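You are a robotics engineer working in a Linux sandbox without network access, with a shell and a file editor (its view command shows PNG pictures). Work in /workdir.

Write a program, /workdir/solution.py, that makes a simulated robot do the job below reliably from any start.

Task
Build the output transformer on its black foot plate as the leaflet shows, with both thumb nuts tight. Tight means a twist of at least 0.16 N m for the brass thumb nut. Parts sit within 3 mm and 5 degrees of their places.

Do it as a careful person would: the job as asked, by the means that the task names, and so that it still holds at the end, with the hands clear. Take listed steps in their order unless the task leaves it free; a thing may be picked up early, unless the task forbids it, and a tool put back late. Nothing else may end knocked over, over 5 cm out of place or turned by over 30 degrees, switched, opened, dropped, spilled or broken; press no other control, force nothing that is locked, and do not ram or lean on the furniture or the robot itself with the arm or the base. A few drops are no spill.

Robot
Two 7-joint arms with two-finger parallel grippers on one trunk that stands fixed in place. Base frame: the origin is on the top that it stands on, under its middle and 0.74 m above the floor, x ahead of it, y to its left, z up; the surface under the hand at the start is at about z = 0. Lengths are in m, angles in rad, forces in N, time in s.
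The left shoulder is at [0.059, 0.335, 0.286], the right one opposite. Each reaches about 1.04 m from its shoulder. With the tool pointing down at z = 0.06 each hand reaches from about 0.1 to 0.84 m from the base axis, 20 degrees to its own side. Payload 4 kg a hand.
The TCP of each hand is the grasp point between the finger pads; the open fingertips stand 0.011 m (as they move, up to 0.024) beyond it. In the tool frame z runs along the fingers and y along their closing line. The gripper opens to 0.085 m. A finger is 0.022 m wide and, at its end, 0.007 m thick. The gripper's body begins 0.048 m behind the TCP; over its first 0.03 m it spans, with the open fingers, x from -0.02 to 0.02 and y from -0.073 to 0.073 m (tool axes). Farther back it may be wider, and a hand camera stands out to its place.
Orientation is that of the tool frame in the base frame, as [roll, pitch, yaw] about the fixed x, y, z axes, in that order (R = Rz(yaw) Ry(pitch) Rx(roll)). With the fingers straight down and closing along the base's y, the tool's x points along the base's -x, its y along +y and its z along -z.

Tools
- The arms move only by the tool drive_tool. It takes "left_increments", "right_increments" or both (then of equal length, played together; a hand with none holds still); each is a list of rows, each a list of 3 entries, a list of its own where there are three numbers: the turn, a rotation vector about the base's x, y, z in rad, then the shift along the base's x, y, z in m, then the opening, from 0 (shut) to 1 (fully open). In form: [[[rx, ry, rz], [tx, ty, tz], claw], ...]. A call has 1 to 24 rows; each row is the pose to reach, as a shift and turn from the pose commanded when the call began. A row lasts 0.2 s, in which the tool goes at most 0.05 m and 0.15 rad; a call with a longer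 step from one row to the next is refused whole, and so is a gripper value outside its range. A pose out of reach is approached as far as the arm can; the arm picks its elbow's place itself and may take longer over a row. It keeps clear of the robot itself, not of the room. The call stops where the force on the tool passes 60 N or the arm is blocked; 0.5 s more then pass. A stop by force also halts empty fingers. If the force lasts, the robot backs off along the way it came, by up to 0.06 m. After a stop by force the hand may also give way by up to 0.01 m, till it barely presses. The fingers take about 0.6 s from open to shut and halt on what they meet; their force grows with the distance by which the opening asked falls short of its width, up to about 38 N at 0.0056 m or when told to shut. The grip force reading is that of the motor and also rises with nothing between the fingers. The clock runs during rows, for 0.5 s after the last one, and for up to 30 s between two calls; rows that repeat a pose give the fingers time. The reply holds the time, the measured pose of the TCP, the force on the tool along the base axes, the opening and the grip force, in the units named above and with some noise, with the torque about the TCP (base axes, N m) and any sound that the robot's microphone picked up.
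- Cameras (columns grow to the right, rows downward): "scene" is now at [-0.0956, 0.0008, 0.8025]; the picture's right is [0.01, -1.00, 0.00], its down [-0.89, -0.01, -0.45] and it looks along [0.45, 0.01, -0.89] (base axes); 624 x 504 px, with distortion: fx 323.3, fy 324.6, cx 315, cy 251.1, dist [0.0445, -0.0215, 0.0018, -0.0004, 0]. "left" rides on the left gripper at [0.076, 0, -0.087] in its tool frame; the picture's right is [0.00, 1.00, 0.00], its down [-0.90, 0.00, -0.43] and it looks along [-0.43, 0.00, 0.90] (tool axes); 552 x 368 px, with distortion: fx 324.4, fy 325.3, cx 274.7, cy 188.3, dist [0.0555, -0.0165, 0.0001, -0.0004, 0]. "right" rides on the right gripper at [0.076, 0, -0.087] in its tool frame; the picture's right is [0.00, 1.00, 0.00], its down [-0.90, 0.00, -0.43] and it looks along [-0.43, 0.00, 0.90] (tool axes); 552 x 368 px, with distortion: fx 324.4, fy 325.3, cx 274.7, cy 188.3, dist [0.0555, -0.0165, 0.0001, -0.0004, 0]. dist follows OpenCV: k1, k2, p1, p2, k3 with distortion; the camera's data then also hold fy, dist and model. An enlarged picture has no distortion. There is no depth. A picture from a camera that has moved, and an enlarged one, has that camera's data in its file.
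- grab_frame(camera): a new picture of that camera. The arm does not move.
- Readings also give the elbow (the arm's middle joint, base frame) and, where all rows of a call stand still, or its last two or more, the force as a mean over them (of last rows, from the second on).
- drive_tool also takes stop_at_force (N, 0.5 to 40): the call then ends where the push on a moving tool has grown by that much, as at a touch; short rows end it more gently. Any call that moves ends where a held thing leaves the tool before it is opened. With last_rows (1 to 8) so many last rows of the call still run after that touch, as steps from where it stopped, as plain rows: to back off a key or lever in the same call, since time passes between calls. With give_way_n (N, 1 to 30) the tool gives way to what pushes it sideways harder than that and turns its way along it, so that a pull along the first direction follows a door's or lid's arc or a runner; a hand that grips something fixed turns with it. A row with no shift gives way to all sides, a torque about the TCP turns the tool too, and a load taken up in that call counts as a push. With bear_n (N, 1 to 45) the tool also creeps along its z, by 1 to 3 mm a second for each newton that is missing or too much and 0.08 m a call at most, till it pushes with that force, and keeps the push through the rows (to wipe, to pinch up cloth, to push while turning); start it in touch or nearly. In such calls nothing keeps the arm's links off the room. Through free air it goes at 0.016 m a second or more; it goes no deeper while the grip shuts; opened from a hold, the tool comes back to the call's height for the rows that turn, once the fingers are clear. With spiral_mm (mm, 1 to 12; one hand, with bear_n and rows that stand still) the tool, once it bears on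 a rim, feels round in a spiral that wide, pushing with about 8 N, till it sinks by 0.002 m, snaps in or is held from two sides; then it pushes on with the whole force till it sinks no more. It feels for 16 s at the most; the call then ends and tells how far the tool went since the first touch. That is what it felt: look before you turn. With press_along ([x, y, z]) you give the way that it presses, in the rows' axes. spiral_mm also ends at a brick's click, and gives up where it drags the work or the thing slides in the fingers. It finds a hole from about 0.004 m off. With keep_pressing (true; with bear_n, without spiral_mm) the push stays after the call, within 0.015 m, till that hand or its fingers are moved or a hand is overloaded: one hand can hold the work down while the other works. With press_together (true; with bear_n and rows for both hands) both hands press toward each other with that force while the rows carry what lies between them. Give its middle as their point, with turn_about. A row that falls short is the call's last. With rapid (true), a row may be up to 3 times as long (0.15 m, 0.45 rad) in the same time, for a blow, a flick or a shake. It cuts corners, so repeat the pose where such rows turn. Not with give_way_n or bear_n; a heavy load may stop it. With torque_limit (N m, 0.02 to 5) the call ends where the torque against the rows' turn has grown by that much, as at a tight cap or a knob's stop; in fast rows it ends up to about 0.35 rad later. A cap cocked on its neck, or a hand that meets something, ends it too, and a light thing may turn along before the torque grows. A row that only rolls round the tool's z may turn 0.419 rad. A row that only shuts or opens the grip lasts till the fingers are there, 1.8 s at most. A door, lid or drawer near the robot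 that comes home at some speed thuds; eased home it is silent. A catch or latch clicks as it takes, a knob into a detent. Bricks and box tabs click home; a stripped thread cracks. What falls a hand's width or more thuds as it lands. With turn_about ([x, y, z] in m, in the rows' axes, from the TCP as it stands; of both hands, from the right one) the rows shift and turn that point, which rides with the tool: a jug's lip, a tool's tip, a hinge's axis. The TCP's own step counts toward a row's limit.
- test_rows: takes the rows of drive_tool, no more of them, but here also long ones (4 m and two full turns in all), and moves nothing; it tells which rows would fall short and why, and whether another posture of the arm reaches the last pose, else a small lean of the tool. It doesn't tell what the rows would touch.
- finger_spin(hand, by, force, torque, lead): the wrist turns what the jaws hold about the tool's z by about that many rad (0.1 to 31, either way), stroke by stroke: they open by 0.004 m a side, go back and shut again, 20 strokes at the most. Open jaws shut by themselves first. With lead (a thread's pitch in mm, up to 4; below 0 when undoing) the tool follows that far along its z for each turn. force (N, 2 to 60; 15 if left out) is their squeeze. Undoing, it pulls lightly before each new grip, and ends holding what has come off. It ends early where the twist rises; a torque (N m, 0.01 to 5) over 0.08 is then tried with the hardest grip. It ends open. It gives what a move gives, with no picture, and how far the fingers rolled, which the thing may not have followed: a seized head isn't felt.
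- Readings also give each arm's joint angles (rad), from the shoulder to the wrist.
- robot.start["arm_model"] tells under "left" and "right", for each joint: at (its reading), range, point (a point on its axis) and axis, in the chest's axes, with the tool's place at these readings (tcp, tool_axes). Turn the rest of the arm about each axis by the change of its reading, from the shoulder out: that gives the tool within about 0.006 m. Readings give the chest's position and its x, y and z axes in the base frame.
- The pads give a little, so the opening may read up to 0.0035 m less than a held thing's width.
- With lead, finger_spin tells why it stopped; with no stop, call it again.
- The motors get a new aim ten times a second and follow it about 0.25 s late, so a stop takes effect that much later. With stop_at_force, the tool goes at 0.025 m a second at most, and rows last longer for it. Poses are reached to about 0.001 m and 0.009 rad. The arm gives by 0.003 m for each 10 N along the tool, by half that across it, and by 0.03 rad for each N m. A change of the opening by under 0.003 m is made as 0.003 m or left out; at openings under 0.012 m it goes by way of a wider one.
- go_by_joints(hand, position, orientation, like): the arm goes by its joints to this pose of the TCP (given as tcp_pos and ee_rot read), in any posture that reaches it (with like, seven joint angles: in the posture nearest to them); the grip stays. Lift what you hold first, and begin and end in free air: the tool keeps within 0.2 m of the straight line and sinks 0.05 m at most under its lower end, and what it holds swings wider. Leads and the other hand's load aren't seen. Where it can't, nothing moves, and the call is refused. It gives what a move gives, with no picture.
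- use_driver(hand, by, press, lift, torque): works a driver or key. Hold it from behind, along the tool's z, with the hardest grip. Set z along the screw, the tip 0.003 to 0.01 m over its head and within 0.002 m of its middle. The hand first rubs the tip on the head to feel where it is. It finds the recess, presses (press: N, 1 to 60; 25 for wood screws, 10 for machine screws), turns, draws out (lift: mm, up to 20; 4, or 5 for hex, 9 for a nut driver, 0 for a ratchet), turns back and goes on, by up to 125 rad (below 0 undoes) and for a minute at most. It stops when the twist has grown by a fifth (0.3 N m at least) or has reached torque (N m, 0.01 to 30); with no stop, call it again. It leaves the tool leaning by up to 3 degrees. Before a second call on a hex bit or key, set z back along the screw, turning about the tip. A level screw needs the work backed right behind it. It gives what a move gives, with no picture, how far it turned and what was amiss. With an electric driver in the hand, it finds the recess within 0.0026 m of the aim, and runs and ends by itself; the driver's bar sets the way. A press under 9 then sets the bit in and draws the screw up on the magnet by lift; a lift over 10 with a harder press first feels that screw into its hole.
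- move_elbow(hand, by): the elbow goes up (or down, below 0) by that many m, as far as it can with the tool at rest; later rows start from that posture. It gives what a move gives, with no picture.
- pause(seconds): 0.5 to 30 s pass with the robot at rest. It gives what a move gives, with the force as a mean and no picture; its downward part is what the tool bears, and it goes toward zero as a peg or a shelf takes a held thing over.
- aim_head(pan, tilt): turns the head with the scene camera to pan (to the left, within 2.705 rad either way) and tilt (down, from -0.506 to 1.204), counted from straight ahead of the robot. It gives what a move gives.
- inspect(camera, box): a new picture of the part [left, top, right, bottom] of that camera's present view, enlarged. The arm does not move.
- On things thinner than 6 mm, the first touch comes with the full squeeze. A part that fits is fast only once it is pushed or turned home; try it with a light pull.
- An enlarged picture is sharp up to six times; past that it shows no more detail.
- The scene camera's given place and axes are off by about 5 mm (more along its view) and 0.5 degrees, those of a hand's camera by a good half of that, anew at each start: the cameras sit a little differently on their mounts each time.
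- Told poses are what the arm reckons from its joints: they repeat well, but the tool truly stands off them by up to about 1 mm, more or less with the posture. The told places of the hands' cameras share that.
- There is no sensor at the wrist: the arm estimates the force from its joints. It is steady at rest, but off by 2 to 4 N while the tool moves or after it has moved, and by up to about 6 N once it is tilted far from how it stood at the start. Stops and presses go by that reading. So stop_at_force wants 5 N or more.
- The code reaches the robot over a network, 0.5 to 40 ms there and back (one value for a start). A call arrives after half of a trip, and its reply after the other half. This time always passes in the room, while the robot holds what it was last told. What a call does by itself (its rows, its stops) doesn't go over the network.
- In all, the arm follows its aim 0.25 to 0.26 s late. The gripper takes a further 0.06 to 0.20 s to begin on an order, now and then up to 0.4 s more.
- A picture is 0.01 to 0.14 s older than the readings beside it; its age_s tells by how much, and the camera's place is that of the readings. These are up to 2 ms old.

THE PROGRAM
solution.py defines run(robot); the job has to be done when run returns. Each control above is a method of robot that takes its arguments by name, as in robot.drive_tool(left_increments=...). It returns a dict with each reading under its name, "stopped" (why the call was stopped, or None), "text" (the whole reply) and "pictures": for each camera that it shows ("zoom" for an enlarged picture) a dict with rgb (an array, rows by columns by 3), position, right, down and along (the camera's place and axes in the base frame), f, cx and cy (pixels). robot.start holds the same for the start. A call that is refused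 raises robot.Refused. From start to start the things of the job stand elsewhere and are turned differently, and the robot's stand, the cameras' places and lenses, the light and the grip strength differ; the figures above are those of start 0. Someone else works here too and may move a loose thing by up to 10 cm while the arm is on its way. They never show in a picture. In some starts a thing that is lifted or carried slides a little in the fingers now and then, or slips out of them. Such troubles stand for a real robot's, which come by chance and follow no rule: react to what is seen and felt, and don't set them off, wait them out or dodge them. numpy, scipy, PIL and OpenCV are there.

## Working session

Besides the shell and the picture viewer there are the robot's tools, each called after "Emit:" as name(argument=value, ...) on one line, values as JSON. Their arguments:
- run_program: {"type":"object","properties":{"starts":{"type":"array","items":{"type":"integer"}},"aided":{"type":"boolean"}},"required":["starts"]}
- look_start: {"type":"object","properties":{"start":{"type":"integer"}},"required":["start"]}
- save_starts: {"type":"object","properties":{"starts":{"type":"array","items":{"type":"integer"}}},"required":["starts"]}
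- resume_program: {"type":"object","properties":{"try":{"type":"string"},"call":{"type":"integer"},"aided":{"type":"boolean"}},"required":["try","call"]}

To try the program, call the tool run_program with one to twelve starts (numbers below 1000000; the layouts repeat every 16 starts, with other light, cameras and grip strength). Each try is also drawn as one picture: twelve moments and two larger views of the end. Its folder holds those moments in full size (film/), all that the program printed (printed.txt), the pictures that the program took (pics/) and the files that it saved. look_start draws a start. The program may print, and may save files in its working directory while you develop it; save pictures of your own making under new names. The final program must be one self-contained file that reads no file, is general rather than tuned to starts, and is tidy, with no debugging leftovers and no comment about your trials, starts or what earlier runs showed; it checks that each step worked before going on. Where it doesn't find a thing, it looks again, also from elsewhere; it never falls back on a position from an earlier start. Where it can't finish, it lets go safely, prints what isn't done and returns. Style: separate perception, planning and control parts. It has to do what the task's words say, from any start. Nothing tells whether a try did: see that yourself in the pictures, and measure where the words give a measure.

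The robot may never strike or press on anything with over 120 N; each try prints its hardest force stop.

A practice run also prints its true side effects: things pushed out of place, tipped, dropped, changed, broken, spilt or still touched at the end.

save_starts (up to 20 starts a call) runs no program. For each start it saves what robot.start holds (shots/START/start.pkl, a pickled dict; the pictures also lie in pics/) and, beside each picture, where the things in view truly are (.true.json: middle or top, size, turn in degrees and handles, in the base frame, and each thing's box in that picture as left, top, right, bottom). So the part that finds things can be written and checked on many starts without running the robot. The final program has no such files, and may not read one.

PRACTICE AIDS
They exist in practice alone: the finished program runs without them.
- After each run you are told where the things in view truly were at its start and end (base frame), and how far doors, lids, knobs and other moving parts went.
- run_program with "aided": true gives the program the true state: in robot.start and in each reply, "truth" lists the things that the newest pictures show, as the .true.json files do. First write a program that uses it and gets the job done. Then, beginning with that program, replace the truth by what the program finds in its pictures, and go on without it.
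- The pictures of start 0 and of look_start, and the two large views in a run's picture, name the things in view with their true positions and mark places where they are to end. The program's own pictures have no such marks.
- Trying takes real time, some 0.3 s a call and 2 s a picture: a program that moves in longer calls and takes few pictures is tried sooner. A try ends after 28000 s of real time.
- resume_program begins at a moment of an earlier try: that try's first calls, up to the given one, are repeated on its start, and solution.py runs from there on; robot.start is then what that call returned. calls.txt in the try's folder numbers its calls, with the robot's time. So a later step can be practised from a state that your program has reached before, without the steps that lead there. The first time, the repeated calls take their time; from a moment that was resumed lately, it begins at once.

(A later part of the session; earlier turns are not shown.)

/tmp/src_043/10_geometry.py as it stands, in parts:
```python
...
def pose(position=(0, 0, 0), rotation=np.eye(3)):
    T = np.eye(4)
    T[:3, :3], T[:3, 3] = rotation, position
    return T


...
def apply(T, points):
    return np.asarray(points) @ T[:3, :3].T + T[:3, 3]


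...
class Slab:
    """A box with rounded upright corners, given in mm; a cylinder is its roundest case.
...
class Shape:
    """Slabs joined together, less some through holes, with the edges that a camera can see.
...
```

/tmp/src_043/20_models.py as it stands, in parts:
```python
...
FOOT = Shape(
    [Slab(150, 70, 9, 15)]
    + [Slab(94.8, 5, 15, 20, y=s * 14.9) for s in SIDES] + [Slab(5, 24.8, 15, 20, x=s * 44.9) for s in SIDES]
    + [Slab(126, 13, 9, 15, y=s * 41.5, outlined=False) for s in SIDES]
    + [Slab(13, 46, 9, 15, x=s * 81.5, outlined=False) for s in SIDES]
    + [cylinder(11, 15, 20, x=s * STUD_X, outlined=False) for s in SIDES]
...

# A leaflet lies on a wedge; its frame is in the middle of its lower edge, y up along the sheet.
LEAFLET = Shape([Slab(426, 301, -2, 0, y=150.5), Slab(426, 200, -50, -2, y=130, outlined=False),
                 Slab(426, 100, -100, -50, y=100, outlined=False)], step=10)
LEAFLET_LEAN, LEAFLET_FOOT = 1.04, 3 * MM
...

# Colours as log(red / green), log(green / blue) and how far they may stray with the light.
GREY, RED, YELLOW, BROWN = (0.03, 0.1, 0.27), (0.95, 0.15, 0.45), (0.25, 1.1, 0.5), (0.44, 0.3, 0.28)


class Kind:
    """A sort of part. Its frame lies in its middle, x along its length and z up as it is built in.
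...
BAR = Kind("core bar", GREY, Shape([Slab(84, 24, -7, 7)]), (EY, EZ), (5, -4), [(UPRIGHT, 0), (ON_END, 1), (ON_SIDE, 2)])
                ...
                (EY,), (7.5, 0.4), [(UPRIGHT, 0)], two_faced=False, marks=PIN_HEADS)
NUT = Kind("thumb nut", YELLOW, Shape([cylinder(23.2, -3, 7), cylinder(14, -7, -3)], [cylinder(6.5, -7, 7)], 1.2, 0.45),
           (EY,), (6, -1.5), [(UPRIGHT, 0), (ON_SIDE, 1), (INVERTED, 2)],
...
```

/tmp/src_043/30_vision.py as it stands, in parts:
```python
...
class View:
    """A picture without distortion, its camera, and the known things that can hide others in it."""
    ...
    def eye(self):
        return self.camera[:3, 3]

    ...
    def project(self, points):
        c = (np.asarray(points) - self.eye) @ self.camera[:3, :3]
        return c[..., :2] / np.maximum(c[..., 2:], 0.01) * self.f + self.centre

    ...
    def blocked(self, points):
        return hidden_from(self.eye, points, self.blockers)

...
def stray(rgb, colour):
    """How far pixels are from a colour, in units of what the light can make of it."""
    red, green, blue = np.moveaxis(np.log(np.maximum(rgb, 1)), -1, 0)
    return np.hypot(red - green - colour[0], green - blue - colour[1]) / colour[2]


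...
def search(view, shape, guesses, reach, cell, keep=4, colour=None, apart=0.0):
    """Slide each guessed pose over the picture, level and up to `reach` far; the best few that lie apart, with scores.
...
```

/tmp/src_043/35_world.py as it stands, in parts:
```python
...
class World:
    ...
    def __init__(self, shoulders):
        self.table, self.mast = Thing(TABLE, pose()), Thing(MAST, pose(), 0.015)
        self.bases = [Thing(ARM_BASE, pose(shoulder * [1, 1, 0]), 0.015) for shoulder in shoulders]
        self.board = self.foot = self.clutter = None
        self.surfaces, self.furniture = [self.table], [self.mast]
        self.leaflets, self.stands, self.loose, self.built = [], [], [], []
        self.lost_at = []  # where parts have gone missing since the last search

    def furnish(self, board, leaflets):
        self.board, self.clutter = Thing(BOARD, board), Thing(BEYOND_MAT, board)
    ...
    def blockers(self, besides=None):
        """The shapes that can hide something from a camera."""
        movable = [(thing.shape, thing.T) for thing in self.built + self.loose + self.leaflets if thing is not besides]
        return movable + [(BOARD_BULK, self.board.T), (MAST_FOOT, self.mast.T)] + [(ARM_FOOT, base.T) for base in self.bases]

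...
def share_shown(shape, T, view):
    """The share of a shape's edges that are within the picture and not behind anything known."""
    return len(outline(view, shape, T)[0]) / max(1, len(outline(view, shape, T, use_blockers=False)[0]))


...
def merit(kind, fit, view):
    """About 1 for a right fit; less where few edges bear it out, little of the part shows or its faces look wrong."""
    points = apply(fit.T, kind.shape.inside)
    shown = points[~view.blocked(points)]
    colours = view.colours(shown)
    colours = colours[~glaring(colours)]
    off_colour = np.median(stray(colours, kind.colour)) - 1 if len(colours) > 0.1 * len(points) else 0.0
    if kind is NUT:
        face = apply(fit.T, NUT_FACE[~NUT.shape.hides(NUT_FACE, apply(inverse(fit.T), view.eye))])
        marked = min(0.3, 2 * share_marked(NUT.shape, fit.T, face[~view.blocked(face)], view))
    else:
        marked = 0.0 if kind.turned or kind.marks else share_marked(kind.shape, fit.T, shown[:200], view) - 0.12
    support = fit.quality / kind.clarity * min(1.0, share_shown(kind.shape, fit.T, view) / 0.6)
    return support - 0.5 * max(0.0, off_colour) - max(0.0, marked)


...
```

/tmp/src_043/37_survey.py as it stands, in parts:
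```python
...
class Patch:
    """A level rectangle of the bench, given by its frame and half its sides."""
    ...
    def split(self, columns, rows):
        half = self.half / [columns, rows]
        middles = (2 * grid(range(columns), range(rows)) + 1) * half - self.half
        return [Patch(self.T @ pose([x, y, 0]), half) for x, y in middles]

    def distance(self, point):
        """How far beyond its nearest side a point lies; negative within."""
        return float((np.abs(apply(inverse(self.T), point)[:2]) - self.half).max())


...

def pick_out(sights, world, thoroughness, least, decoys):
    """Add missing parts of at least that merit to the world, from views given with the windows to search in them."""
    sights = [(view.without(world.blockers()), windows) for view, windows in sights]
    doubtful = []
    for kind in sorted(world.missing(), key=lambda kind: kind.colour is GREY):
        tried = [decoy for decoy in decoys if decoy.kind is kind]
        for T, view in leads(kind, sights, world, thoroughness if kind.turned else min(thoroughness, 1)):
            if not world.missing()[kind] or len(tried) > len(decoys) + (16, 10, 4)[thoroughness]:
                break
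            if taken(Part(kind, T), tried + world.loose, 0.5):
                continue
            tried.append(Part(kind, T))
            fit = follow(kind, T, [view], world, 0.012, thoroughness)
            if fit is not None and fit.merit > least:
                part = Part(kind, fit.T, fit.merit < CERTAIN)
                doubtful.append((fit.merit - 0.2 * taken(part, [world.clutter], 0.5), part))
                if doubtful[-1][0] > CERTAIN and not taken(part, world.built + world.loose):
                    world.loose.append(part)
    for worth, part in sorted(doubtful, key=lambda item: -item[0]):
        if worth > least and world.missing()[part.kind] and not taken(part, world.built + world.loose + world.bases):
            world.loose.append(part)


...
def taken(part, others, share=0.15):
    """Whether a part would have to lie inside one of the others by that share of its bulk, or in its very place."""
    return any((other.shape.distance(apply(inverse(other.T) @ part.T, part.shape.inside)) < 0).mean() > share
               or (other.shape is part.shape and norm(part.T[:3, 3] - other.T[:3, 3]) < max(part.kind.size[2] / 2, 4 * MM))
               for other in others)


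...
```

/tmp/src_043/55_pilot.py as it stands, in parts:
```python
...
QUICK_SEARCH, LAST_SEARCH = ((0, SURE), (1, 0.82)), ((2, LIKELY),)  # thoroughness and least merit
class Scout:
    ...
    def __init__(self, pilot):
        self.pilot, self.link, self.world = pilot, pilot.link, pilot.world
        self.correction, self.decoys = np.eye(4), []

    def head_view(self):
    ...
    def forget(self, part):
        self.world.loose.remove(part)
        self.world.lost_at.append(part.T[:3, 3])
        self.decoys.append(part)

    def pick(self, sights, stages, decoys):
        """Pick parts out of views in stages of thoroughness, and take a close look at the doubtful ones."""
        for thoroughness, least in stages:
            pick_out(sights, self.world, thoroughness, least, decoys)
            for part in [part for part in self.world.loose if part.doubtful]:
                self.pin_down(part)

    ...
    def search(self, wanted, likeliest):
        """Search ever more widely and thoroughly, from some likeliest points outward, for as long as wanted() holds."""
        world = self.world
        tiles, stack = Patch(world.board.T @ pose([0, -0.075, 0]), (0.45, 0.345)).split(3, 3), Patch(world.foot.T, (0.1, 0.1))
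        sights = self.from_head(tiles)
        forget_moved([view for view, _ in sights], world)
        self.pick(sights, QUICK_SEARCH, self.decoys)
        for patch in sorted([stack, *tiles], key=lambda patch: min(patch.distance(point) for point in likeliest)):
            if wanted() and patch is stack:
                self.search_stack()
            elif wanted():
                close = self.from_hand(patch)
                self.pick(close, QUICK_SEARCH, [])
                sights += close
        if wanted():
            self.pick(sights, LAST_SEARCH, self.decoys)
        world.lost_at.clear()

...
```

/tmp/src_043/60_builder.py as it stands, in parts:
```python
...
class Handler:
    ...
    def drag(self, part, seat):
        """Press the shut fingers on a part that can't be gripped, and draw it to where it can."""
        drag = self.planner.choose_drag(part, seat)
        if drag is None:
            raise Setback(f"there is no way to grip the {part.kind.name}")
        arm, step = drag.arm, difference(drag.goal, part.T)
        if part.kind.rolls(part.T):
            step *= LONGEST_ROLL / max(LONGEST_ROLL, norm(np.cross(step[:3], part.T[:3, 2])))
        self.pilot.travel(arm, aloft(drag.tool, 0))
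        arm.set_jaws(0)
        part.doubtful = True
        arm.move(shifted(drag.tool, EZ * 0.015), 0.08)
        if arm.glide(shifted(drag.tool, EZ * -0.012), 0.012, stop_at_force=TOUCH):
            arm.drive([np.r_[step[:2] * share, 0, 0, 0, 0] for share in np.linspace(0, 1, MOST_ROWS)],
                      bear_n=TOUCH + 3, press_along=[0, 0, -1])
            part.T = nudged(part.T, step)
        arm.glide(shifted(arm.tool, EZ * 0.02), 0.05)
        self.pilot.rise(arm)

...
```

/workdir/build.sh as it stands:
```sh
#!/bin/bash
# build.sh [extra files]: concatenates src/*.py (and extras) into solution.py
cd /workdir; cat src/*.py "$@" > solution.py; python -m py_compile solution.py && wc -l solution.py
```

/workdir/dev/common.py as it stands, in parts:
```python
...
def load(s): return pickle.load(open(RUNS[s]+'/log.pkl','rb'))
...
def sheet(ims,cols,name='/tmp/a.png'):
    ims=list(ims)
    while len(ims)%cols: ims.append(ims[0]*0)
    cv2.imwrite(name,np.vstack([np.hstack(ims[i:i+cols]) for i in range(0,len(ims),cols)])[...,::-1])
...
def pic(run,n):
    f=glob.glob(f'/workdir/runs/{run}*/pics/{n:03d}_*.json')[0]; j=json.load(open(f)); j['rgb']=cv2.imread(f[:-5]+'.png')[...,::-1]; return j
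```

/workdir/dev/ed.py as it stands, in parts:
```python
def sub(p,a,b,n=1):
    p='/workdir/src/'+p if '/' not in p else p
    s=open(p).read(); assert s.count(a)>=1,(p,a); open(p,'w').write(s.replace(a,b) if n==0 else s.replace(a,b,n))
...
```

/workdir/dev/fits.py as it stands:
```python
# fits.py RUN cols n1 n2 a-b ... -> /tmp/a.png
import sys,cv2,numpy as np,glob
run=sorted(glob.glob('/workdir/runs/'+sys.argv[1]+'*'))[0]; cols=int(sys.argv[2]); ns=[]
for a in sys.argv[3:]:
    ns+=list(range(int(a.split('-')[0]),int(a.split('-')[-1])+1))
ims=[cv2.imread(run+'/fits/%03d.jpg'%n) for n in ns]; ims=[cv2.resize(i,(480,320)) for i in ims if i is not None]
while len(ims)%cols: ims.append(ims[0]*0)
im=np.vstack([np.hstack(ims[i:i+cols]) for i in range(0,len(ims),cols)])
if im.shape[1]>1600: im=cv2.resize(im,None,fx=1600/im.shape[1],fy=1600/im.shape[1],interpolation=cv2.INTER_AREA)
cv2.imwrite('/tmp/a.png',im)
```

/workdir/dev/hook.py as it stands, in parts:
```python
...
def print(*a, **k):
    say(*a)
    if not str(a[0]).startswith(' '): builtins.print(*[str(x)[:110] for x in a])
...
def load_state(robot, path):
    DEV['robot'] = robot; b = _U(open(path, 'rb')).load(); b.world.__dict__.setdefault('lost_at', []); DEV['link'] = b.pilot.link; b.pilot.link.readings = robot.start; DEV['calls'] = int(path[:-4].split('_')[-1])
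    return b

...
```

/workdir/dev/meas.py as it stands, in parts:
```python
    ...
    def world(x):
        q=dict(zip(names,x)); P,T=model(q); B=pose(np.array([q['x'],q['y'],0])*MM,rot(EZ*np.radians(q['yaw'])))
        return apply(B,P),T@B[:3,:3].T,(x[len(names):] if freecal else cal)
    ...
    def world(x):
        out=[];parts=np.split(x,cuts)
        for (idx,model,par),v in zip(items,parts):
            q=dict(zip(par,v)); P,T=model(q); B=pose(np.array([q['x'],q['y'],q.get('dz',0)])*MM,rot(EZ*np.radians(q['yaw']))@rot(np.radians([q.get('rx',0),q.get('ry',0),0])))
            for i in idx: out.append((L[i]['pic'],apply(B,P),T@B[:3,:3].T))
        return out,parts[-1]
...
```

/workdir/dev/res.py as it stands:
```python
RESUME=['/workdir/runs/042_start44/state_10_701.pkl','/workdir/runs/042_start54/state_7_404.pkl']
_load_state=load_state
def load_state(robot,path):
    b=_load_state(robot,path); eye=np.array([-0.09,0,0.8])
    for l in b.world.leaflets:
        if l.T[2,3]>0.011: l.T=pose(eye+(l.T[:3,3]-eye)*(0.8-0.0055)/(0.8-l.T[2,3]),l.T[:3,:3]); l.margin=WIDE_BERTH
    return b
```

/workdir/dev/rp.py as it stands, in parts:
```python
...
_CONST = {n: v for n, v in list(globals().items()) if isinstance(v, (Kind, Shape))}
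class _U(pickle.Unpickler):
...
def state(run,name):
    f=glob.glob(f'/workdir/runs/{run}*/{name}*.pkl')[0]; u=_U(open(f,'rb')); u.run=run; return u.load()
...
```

```bash
cd /workdir && cat > /tmp/e.py <<'E'
exec(open('/workdir/dev/ed.py').read())
sub('src/20_models.py','''# A leaflet lies on a wedge; its frame is in the middle of its lower edge, y up along the sheet.
LEAFLET = Shape([Slab(426, 301, -2, 0, y=150.5), Slab(426, 200, -50, -2, y=130, outlined=False),
                 Slab(426, 100, -100, -50, y=100, outlined=False)], step=10)''','''# A leaflet leans on an easel; its frame is in the middle of its lower edge, y up along the sheet.
LEAFLET = Shape([Slab(426, 301, -2, 0, y=150.5), Slab(426, 200, -50, -2, y=130, outlined=False),
                 Slab(426, 100, -160, -50, y=100, outlined=False)], step=10)''')
sub('src/20_models.py','''# Colours as log(red / green), log(green / blue) and how far they may stray with the light.
GREY, RED, YELLOW, BROWN = (0.03, 0.1, 0.27), (0.95, 0.15, 0.45), (0.25, 1.1, 0.5), (0.44, 0.3, 0.28)
''','''# Colours as log(red / green), log(green / blue), how far they may stray with the light, and how much they may deepen.
GREY, RED, YELLOW, BROWN = (0.03, 0.1, 0.27, 1), (0.95, 0.15, 0.45, 1), (0.25, 1.1, 0.5, 1), (0.44, 0.3, 0.28, 1)
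BRASS = (0.25, 1.1, 0.5, 1.8)  # it turns orange where it mirrors wood
''')
sub('src/20_models.py','Kind("thumb nut", YELLOW,','Kind("thumb nut", BRASS,')
sub('src/30_vision.py','''    return np.hypot(red - green - colour[0], green - blue - colour[1]) / colour[2]''','''    depth = np.clip((green - blue) / colour[1], 1, colour[3])
    return np.hypot(red - green - depth * colour[0], green - blue - depth * colour[1]) / colour[2]''')
sub('src/35_world.py','''        self.lost_at = []  # where parts have gone missing since the last search
''','''        self.lost_at = []  # where parts have gone missing since the last search
        self.decoys = []   # parts that weren't to be had where they were seen
''')
sub('src/37_survey.py','''def pick_out(sights, world, thoroughness, least, decoys):''','''def pick_out(sights, world, thoroughness, least, skipped):''')
sub('src/37_survey.py','''        tried = [decoy for decoy in decoys if decoy.kind is kind]
''','''        tried = [part for part in skipped if part.kind is kind]
''')
sub('src/37_survey.py','len(tried) > len(decoys) +','len(tried) > len(skipped) +')
sub('src/37_survey.py','''                doubtful.append((fit.merit - 0.2 * taken(part, [world.clutter], 0.5), part))
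''','''                letdowns = sum(taken(part, [decoy], 0.5) for decoy in world.decoys if decoy.kind is kind)
                doubtful.append((fit.merit - 0.2 * taken(part, world.furniture, 0.5) - 0.1 * letdowns, part))
''')
sub('src/55_pilot.py','''        self.correction, self.decoys = np.eye(4), []
''','''        self.correction = np.eye(4)
''')
sub('src/55_pilot.py','''        self.decoys.append(part)

    def pick(self, sights, stages, decoys):''','''        self.world.decoys.append(part)

    def pick(self, sights, stages, skipped):''')
sub('src/55_pilot.py','pick_out(sights, self.world, thoroughness, least, decoys)','pick_out(sights, self.world, thoroughness, least, skipped)')
sub('src/55_pilot.py','self.pick(sights, QUICK_SEARCH, self.decoys)','self.pick(sights, QUICK_SEARCH, world.decoys)')
sub('src/55_pilot.py','''            self.pick(sights, LAST_SEARCH, self.decoys)
''','''            self.pick(sights, LAST_SEARCH, world.decoys)
        if wanted():
            world.decoys.clear()
''')
sub('src/60_builder.py','''        if drag is None:
            raise Setback''','''        if drag is None:
            self.scout.forget(part)
            raise Setback''')
sub('dev/hook.py',"b.world.__dict__.setdefault('lost_at', []);","b.world.__dict__.setdefault('lost_at', []); b.world.__dict__.setdefault('decoys', []);")
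E
python /tmp/e.py && grep -n "decoys" src/*.py dev/*.py | cut -c1-160
cat > /tmp/t1.py <<'E'
exec(open('/workdir/dev/rp.py').read())
b=state('044','state_7_422')
w=b.world; w.decoys=[]
p=[p for p in w.loose if p.kind is BAR][0]
print(taken(p,w.furniture,0.5)); w.loose.remove(p)
tiles=Patch(w.board.T @ pose([0, -0.075, 0]), (0.45, 0.345)).split(3, 3)
tile=min(tiles,key=lambda t:t.distance(np.array([0.53,0.4,0])))
arm=b.pilot.arms[0]
sights=[(View(pic('044',n),arm.correction,w.blockers()),q.split(2,2)) for n,q in zip((455,456,457,458),tile.split(2,2))]
print([ (s[0].project(q.middle).round(),s[0].size) for s,q in zip(sights,tile.split(2,2))])
for st in QUICK_SEARCH:
    pick_out(sights,w,*st,[]); print(st,[(p.T[:3,3]*1e3,p.T[2,:3],p.doubtful) for p in w.loose if p.kind is BAR])
E
python /tmp/t1.py
```

```text
src/35_world.py:37:        self.decoys = []   # parts that weren't to be had where they were seen
src/37_survey.py:88:                letdowns = sum(taken(part, [decoy], 0.5) for decoy in world.decoys if decoy.kind is kind)
src/55_pilot.py:219:        self.world.decoys.append(part)
src/55_pilot.py:249:        self.pick(sights, QUICK_SEARCH, world.decoys)
src/55_pilot.py:258:            self.pick(sights, LAST_SEARCH, world.decoys)
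src/55_pilot.py:260:            world.decoys.clear()
dev/hook.py:103:    DEV['robot'] = robot; b = _U(open(path, 'rb')).load(); b.world.__dict__.setdefault('lost_at', []); b.world.__dict__.setdefault('decoys', [])
True
[(array([276., 136.]), array([552, 372])), (array([277., 136.]), array([552, 372])), (array([277., 192.]), array([552, 372])), (array([276., 192.]), array([552, 372]))]
(0, 0.88) []
(1, 0.82) [(array([534.39, 257.79,  12.05]), array([0.01, 1.  , 0.04]), False)]
```

```bash
cd /workdir && ./build.sh dev/hook.py dev/res.py && rm -rf /tmp/src_045 && cp -r src /tmp/src_045
```

```text
2688 solution.py
```

Emit:
resume_program(try="042_start54", call=404)

```text
start 54: the program ran to its end; ended at 1927 s after 572 calls; force stops 0; side effects: none; picture: runs/045_start54/film.png
truly, at the start (base frame, m): three-legged core middle [0.186, -0.008, 0.033], turned -132.0 degrees; insulating washer middle [0.275, -0.167, 0.024], turned -90.0 degrees; red coil middle [0.251, 0.368, 0.015], turned 111.0 degrees; insulating washer middle [0.36, -0.167, 0.024], turned -90.0 degrees; yellow coil middle [0.402, 0.422, 0.011], turned -101.0 degrees; insulating washer middle [0.445, -0.167, 0.024], turned -90.0 degrees; red coil middle [0.475, 0.359, 0.015], turned -111.0 degrees; core bar middle [0.496, 0.255, 0.016], turned 75.0 degrees; steel clamp middle [0.435, 0.185, 0.022], turned -90.0 degrees; ceramic spacer middle [0.299, -0.253, 0.008], turned -168.0 degrees; ceramic spacer middle [0.56, -0.176, 0.008], turned -82.0 degrees; brown terminal board middle [0.435, 0.005, 0.028], turned -90.0 degrees; brass thumb nut middle [0.493, -0.074, 0.016], turned 128.0 degrees; brass thumb nut middle [0.169, 0.169, 0.007], turned 175.0 degrees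; transformer leaflet middle [0.637, 0.079, 0.133], turned -90.0 degrees; transformer kit board middle [0.36, 0.095, 0.012], turned -90.0 degrees
truly, at the end (base frame, m): three-legged core middle [0.3, 0.095, 0.043], turned -90.0 degrees; red coil middle [0.301, 0.095, 0.037], turned 90.0 degrees; yellow coil middle [0.301, 0.095, 0.05], turned -90.0 degrees; red coil middle [0.3, 0.095, 0.064], turned -90.0 degrees; core bar middle [0.3, 0.095, 0.078], turned 90.0 degrees; steel clamp middle [0.3, 0.096, 0.084], turned -90.0 degrees; ceramic spacer middle [0.299, 0.038, 0.097], turned -81.0 degrees; brown terminal board middle [0.3, 0.095, 0.109], turned -91.0 degrees; brass thumb nut middle [0.299, 0.037, 0.116], turned 138.0 degrees; brass thumb nut middle [0.301, 0.153, 0.116], turned -132.0 degrees
Setback: there is no way to grip the core bar
real 855 s, 265 MB
```

```bash
cd /workdir && awk '$1<1000' runs/045_start54/log.txt | grep -v SPIN | cut -c1-200 | head -70; python dev/fits.py 045 4 1 2 3 4 5 6 7 8
```

```text
 575.0 STEP 7 core bar 404
 577.5    refine #0 q0.69 at [359.87  95.93   0.07] moved [-0.27 -0.11  0.18  1.58  0.11  1.34] 0.2s
 577.5    forgot []
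 577.5    pick_out (0, 0.88) 9 3.2s [] missing ['core bar']
 577.5    pick_out (1, 0.82) 9 7.4s [] missing ['core bar']
 595.6    pick_out (0, 0.88) 4 2.9s [('core bar', [525.0, 499.0, 7.0], 0)] missing []
 602.3    follow #4 q0.73 m0.76 at [528.1  497.69   9.1 ] moved [ 2.66 -0.97  2.1  18.55 15.72  0.24] 1.1s
 604.2    follow #5 q0.89 m0.99 at [531.24 496.24   9.98] moved [  3.14  -1.45   0.89 137.61   5.98  -4.89] 0.2s
 604.2    follow #6 None
 605.3    follow #7 q0.94 m1.05 at [529.51 496.02   9.99] moved [ -1.72  -0.21   0.01  47.98 -16.61  -3.57] 0.2s
 605.3    follow #8 q0.68 m0.76 at [526.44 497.65   5.97] moved [-3.07  1.62 -4.03 52.7   5.18  0.33] 0.2s
 606.5    follow #9 q0.91 m1.01 at [525.86 496.31  10.18] moved [ -3.65   0.29   0.19  43.46 -16.3   -3.41] 0.2s
 606.5    follow #10 q0.83 m0.83 at [526.17 496.26  10.65] moved [  0.31  -0.05   0.47   8.85 -57.25 -15.54] 0.2s
 606.5    pick_out (1, 0.82) 4 0.1s [] missing []
 606.5    plan core bar 1 None 0.0s
 606.5    plan core bar 40 None 0.1s
 606.5    plan core bar 40 None 0.1s
 609.9    follow #11 q0.96 m0.97 at [531.14 491.82  12.96] moved [   4.97   -4.44    2.31 1419.53   50.42   57.85] 1.0s
 612.3    follow #12 q0.89 m0.91 at [525.27 493.01  12.77] moved [ -5.88   1.19  -0.19 -73.95 -30.67  -2.95] 0.9s
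 612.3    follow #13 q0.55 m0.61 at [525.01 493.01  12.  ] moved [ -0.25  -0.    -0.77 -33.15  20.83  -0.48] 0.2s
 614.8    follow #14 q0.94 m1.04 at [530.13 495.59  11.98] moved [    4.86     2.58    -0.79 -1391.98    20.91   -11.69] 1.1s
 614.8    follow #15 q0.63 m0.70 at [527.95 495.22  13.37] moved [-2.18 -0.37  1.4  -0.24 43.48 11.67] 0.2s
 616.9    follow #16 q0.85 m0.94 at [526.31 495.09  13.53] moved [  -3.82   -0.5     1.55   -4.75 -132.69  -36.  ] 0.2s
 616.9    follow #17 q0.84 m0.93 at [526.08 494.78  14.81] moved [ -0.22  -0.31   1.28   2.13 -55.3  -14.99] 0.2s
 616.9    plan core bar 1 None 0.0s
 616.9    plan core bar 40 None 0.1s
 616.9    plan core bar 40 None 0.1s
 616.9    plan core bar 1 None 0.0s
 616.9    plan core bar 40 None 0.1s
 616.9    plan core bar 40 None 0.1s
 616.9 !! SETBACK there is no way to grip the core bar
 616.9 Setback: there is no way to grip the core bar
 619.4 STEP 7 core bar 442
 622.1    refine #18 q0.69 at [360.11  95.98  -0.12] moved [-0.03 -0.06 -0.01  0.59 -0.01  0.59] 0.2s
 622.1    forgot []
 622.1    pick_out (0, 0.88) 9 3.1s [] missing ['core bar']
 622.1    pick_out (1, 0.82) 9 7.5s [] missing ['core bar']
 639.3    pick_out (0, 0.88) 4 2.9s [] missing ['core bar']
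 639.3    pick_out (1, 0.82) 4 3.5s [('core bar', [534.0, 258.0, 12.0], 88)] missing []
 639.3    plan core bar 1 None 0.0s
 639.3    plan core bar 40 None 0.3s
 639.3    plan core bar 40 None 0.3s
 650.2    follow #22 q0.94 m1.05 at [533.79 257.25  12.  ] moved [-0.37 -0.55 -0.   -7.98 36.54 -4.23] 0.1s
 651.3    follow #23 q0.97 m1.02 at [535.77 256.46   8.02] moved [   1.98   -0.79   -3.98  -51.09 -126.18   -3.63] 0.2s
 651.3    follow #24 q0.86 m0.96 at [533.84 257.25  12.  ] moved [ -1.93   0.79   3.98  52.12 126.31   4.11] 0.2s
 651.3    plan core bar 1 None 0.0s
 651.3    plan core bar 40 None 0.3s
 651.3    plan core bar 40 None 0.3s
 651.3    plan core bar 1 None 0.0s
 651.3    plan core bar 40 None 0.5s
 651.3    plan core bar 40 None 1.8s
 651.3    plan core bar 1 None 0.0s
 651.3    plan core bar 40 None 0.7s
 651.3    plan core bar 40 ('left', 'cost 1.48', 'tilt 0', 'yaw 90', 'open 24', array([ 0.  ,  0.  , 27.05])) 1.6s
 666.1      [469] drive_tool l {'stop_at_force': 7} [529.2 251.7  50. ] F [-0.2, -1.1, 2.3] w 0.0 q3 0.14 stopped in row 10 (left hand): the force on the tool changed by as much as was asked; the comm
 671.5      [470] drive_tool l {'bear_n': 10} [504.9 189.   49.6] F [3.0, 2.5, 10.8] w 0.0 q3 0.17 
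 678.3    follow #25 q0.89 m0.99 at [509.5  194.11  12.  ] moved [  2.39   1.55  -0.     0.28  -3.63 -41.16] 0.1s
 679.9    follow #26 q0.97 m1.08 at [509.94 193.62  12.  ] moved [ 0.44 -0.49 -0.   -0.45  3.52  1.65] 0.2s
 679.9    follow #27 q0.95 m1.06 at [509.73 193.85  12.  ] moved [-0.21  0.23  0.    0.06 -1.19 -0.26] 0.2s
 679.9    plan core bar 1 None 0.0s
 679.9    plan core bar 40 None 0.6s
 679.9    plan core bar 40 None 1.8s
 679.9    plan core bar 1 None 0.0s
 679.9    plan core bar 40 None 0.6s
 679.9    plan core bar 40 None 1.8s
 679.9    plan core bar 1 None 0.0s
 679.9    plan core bar 40 None 0.6s
 679.9    plan core bar 40 None 1.9s
 679.9    plan core bar 1 None 0.0s
 679.9    plan core bar 40 None 0.6s
```

View /tmp/a.png

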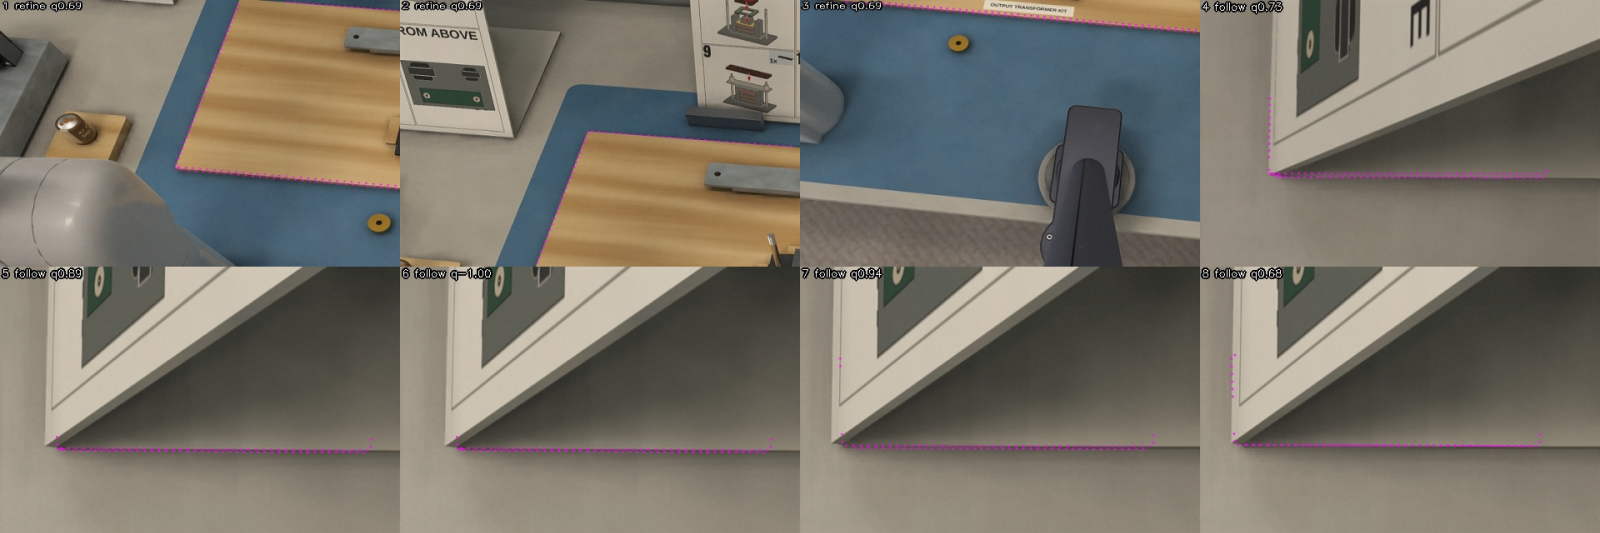

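```bash
cd /workdir && cat > /tmp/t1.py <<'E'
exec(open('/workdir/dev/rp.py').read())
import re
rows=[]
for d in sorted(glob.glob('/workdir/runs/04[0-5]_*')):
    if not os.path.exists(d+'/log.txt'): continue
    for l in open(d+'/log.txt'):
        m=re.search(r'(follow|find_near_seat|find_known|find_on_stack) #(\d+) q([\d.]+)',l)
        if not m: continue
        f=d+'/args/%03d.pkl'%int(m[2])
        if not os.path.exists(f): continue
        try: name,a,k,r=_U(open(f,'rb')).load()
        except Exception as e: continue
        shape=a[0].shape if isinstance(a[0],Kind) else a[0]
        if shape is FOOT: continue
        kn=[k.name for k in _CONST.values() if isinstance(k,Kind) and k.shape is shape][0]
        view=(a[1] if name=='find_on_stack' else a[2])[0]
        points = apply(r.T, shape.inside); s=(~view.blocked(points)).mean()
        rows.append((name,kn,os.path.basename(d),int(m[2]),r.quality,s,share_shown(shape,r.T,view)))
for key in sorted({r[:2] for r in rows}):
    R=[r for r in rows if r[:2]==key]
    print(key,len(R),np.percentile([r[5] for r in R],[0,5,50]),[(r[2][:3]+r[2][9:],r[3],round(r[5],2),round(r[6],2)) for r in R if r[5]<0.35][:14])
E
timeout 570 python /tmp/t1.py 2>&1 | sed 's/np.float64//g' | cut -c1-600
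```

```text
('find_known', 'clamp') 25 [0.97 0.97 0.98] []
('find_known', 'core') 176 [0.64 0.71 0.82] []
('find_known', 'core bar') 26 [0.89 0.89 1.  ] []
('find_known', 'red coil') 75 [0.5  0.6  0.75] []
('find_known', 'spacer') 50 [0.75 0.78 0.81] []
('find_known', 'terminal board') 25 [0.96 0.96 0.98] []
('find_known', 'washer') 75 [0.57 0.58 0.73] []
('find_near_seat', 'core bar') 26 [0.89 0.89 1.  ] []
('find_near_seat', 'red coil') 3 [0.75 0.75 0.75] []
('find_near_seat', 'washer') 3 [0.95 0.95 0.95] []
('follow', 'clamp') 139 [0.96 1.   1.  ] []
('follow', 'core') 141 [0.83 1.   1.  ] []
('follow', 'core bar') 271 [0.13 0.41 1.  ] [('04554', 4, (0.13), 0.66), ('04554', 5, (0.22), 0.6), ('04554', 7, (0.26), 0.6), ('04554', 8, (0.25), 0.63), ('04554', 9, (0.26), 0.67), ('04554', 10, (0.25), 0.54), ('04554', 11, (0.23), 0.7), ('04554', 12, (0.17), 0.55), ('04554', 13, (0.2), 0.7), ('04554', 14, (0.27), 0.62), ('04554', 15, (0.28), 0.67), ('04554', 16, (0.27), 0.67), ('04554', 17, (0.28), 0.69)]
('follow', 'red coil') 349 [0.94 1.   1.  ] []
('follow', 'spacer') 340 [0.97 1.   1.  ] []
('follow', 'terminal board') 123 [0.97 1.   1.  ] []
('follow', 'thumb nut') 333 [0.96 1.   1.  ] []
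('follow', 'washer') 336 [1. 1. 1.] []
```

```bash
cd /workdir && cat > /tmp/e.py <<'E'
exec(open('/workdir/dev/ed.py').read())
sub('src/35_world.py','''    support = fit.quality / kind.clarity * min(1.0, share_shown(kind.shape, fit.T, view) / 0.6)
    return support - 0.5''','''    in_sight = min(1.0, share_shown(kind.shape, fit.T, view) / 0.6, len(shown) / len(points) / 0.5)
    return in_sight * fit.quality / kind.clarity - 0.5''')
E
python /tmp/e.py && cat dev/drop2.py && ./build.sh dev/hook.py dev/drop2.py && rm -rf /tmp/src_046 && cp -r src /tmp/src_046
df -h /workdir | tail -1
```

```text
# ---- practice: let go of parts on purpose after the lift or on the way, to try the recovery
START = int(os.getcwd().rsplit('start', 1)[1].split('_')[0].split('/')[0])
_rng = np.random.default_rng(START)
DROPS = set(_rng.choice(14, 4, replace=False).tolist())
_build_in = Builder.build_in
def _dropping(self, arm, step, feel):
    if STEPS.index(step) not in DROPS: return _build_in(self, arm, step, feel)
    DROPS.remove(STEPS.index(step)); part = arm.load
    share = 0 if _rng.random() < 0.65 else _rng.random()
    way = (self.world.foot.T - arm.tool)[:3, 3] * [1, 1, 0] * share
    for _ in range(10):
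        tip = rot(EZ * _rng.uniform(0, 6.3)) @ EX * _rng.uniform(0, 0.45)
        tool = aloft(pose(arm.tool[:3, 3] + way, rot(tip) @ arm.tool[:3, :3]), arm.opening, part)
        if self.planner.posture(arm, tool) is not None and self.planner.hand_clear(tool, 0.06, load=part, extra=0.01) and self.planner.route(arm, tool):
            self.pilot.travel(arm, tool); break
    arm.set_jaws(arm.load_width + 0.02); self.pilot.link.call('pause', seconds=1); arm.set_jaws(0)
    print('DROP', part.kind.name, '%.1f' % share)
    self.recover(); self.tries = 0
    class _Dropped(Setback): pass
    raise _Dropped('')
Builder.build_in = _dropping
_print = print
def print(*a, **k):
    if a[0] != 'Setback: ': _print(*[str(x).replace('arm stopped short: stopped', '')[:70] for x in a])
2706 solution.py
/dev/vda        252G   16G   67G  19% /
```

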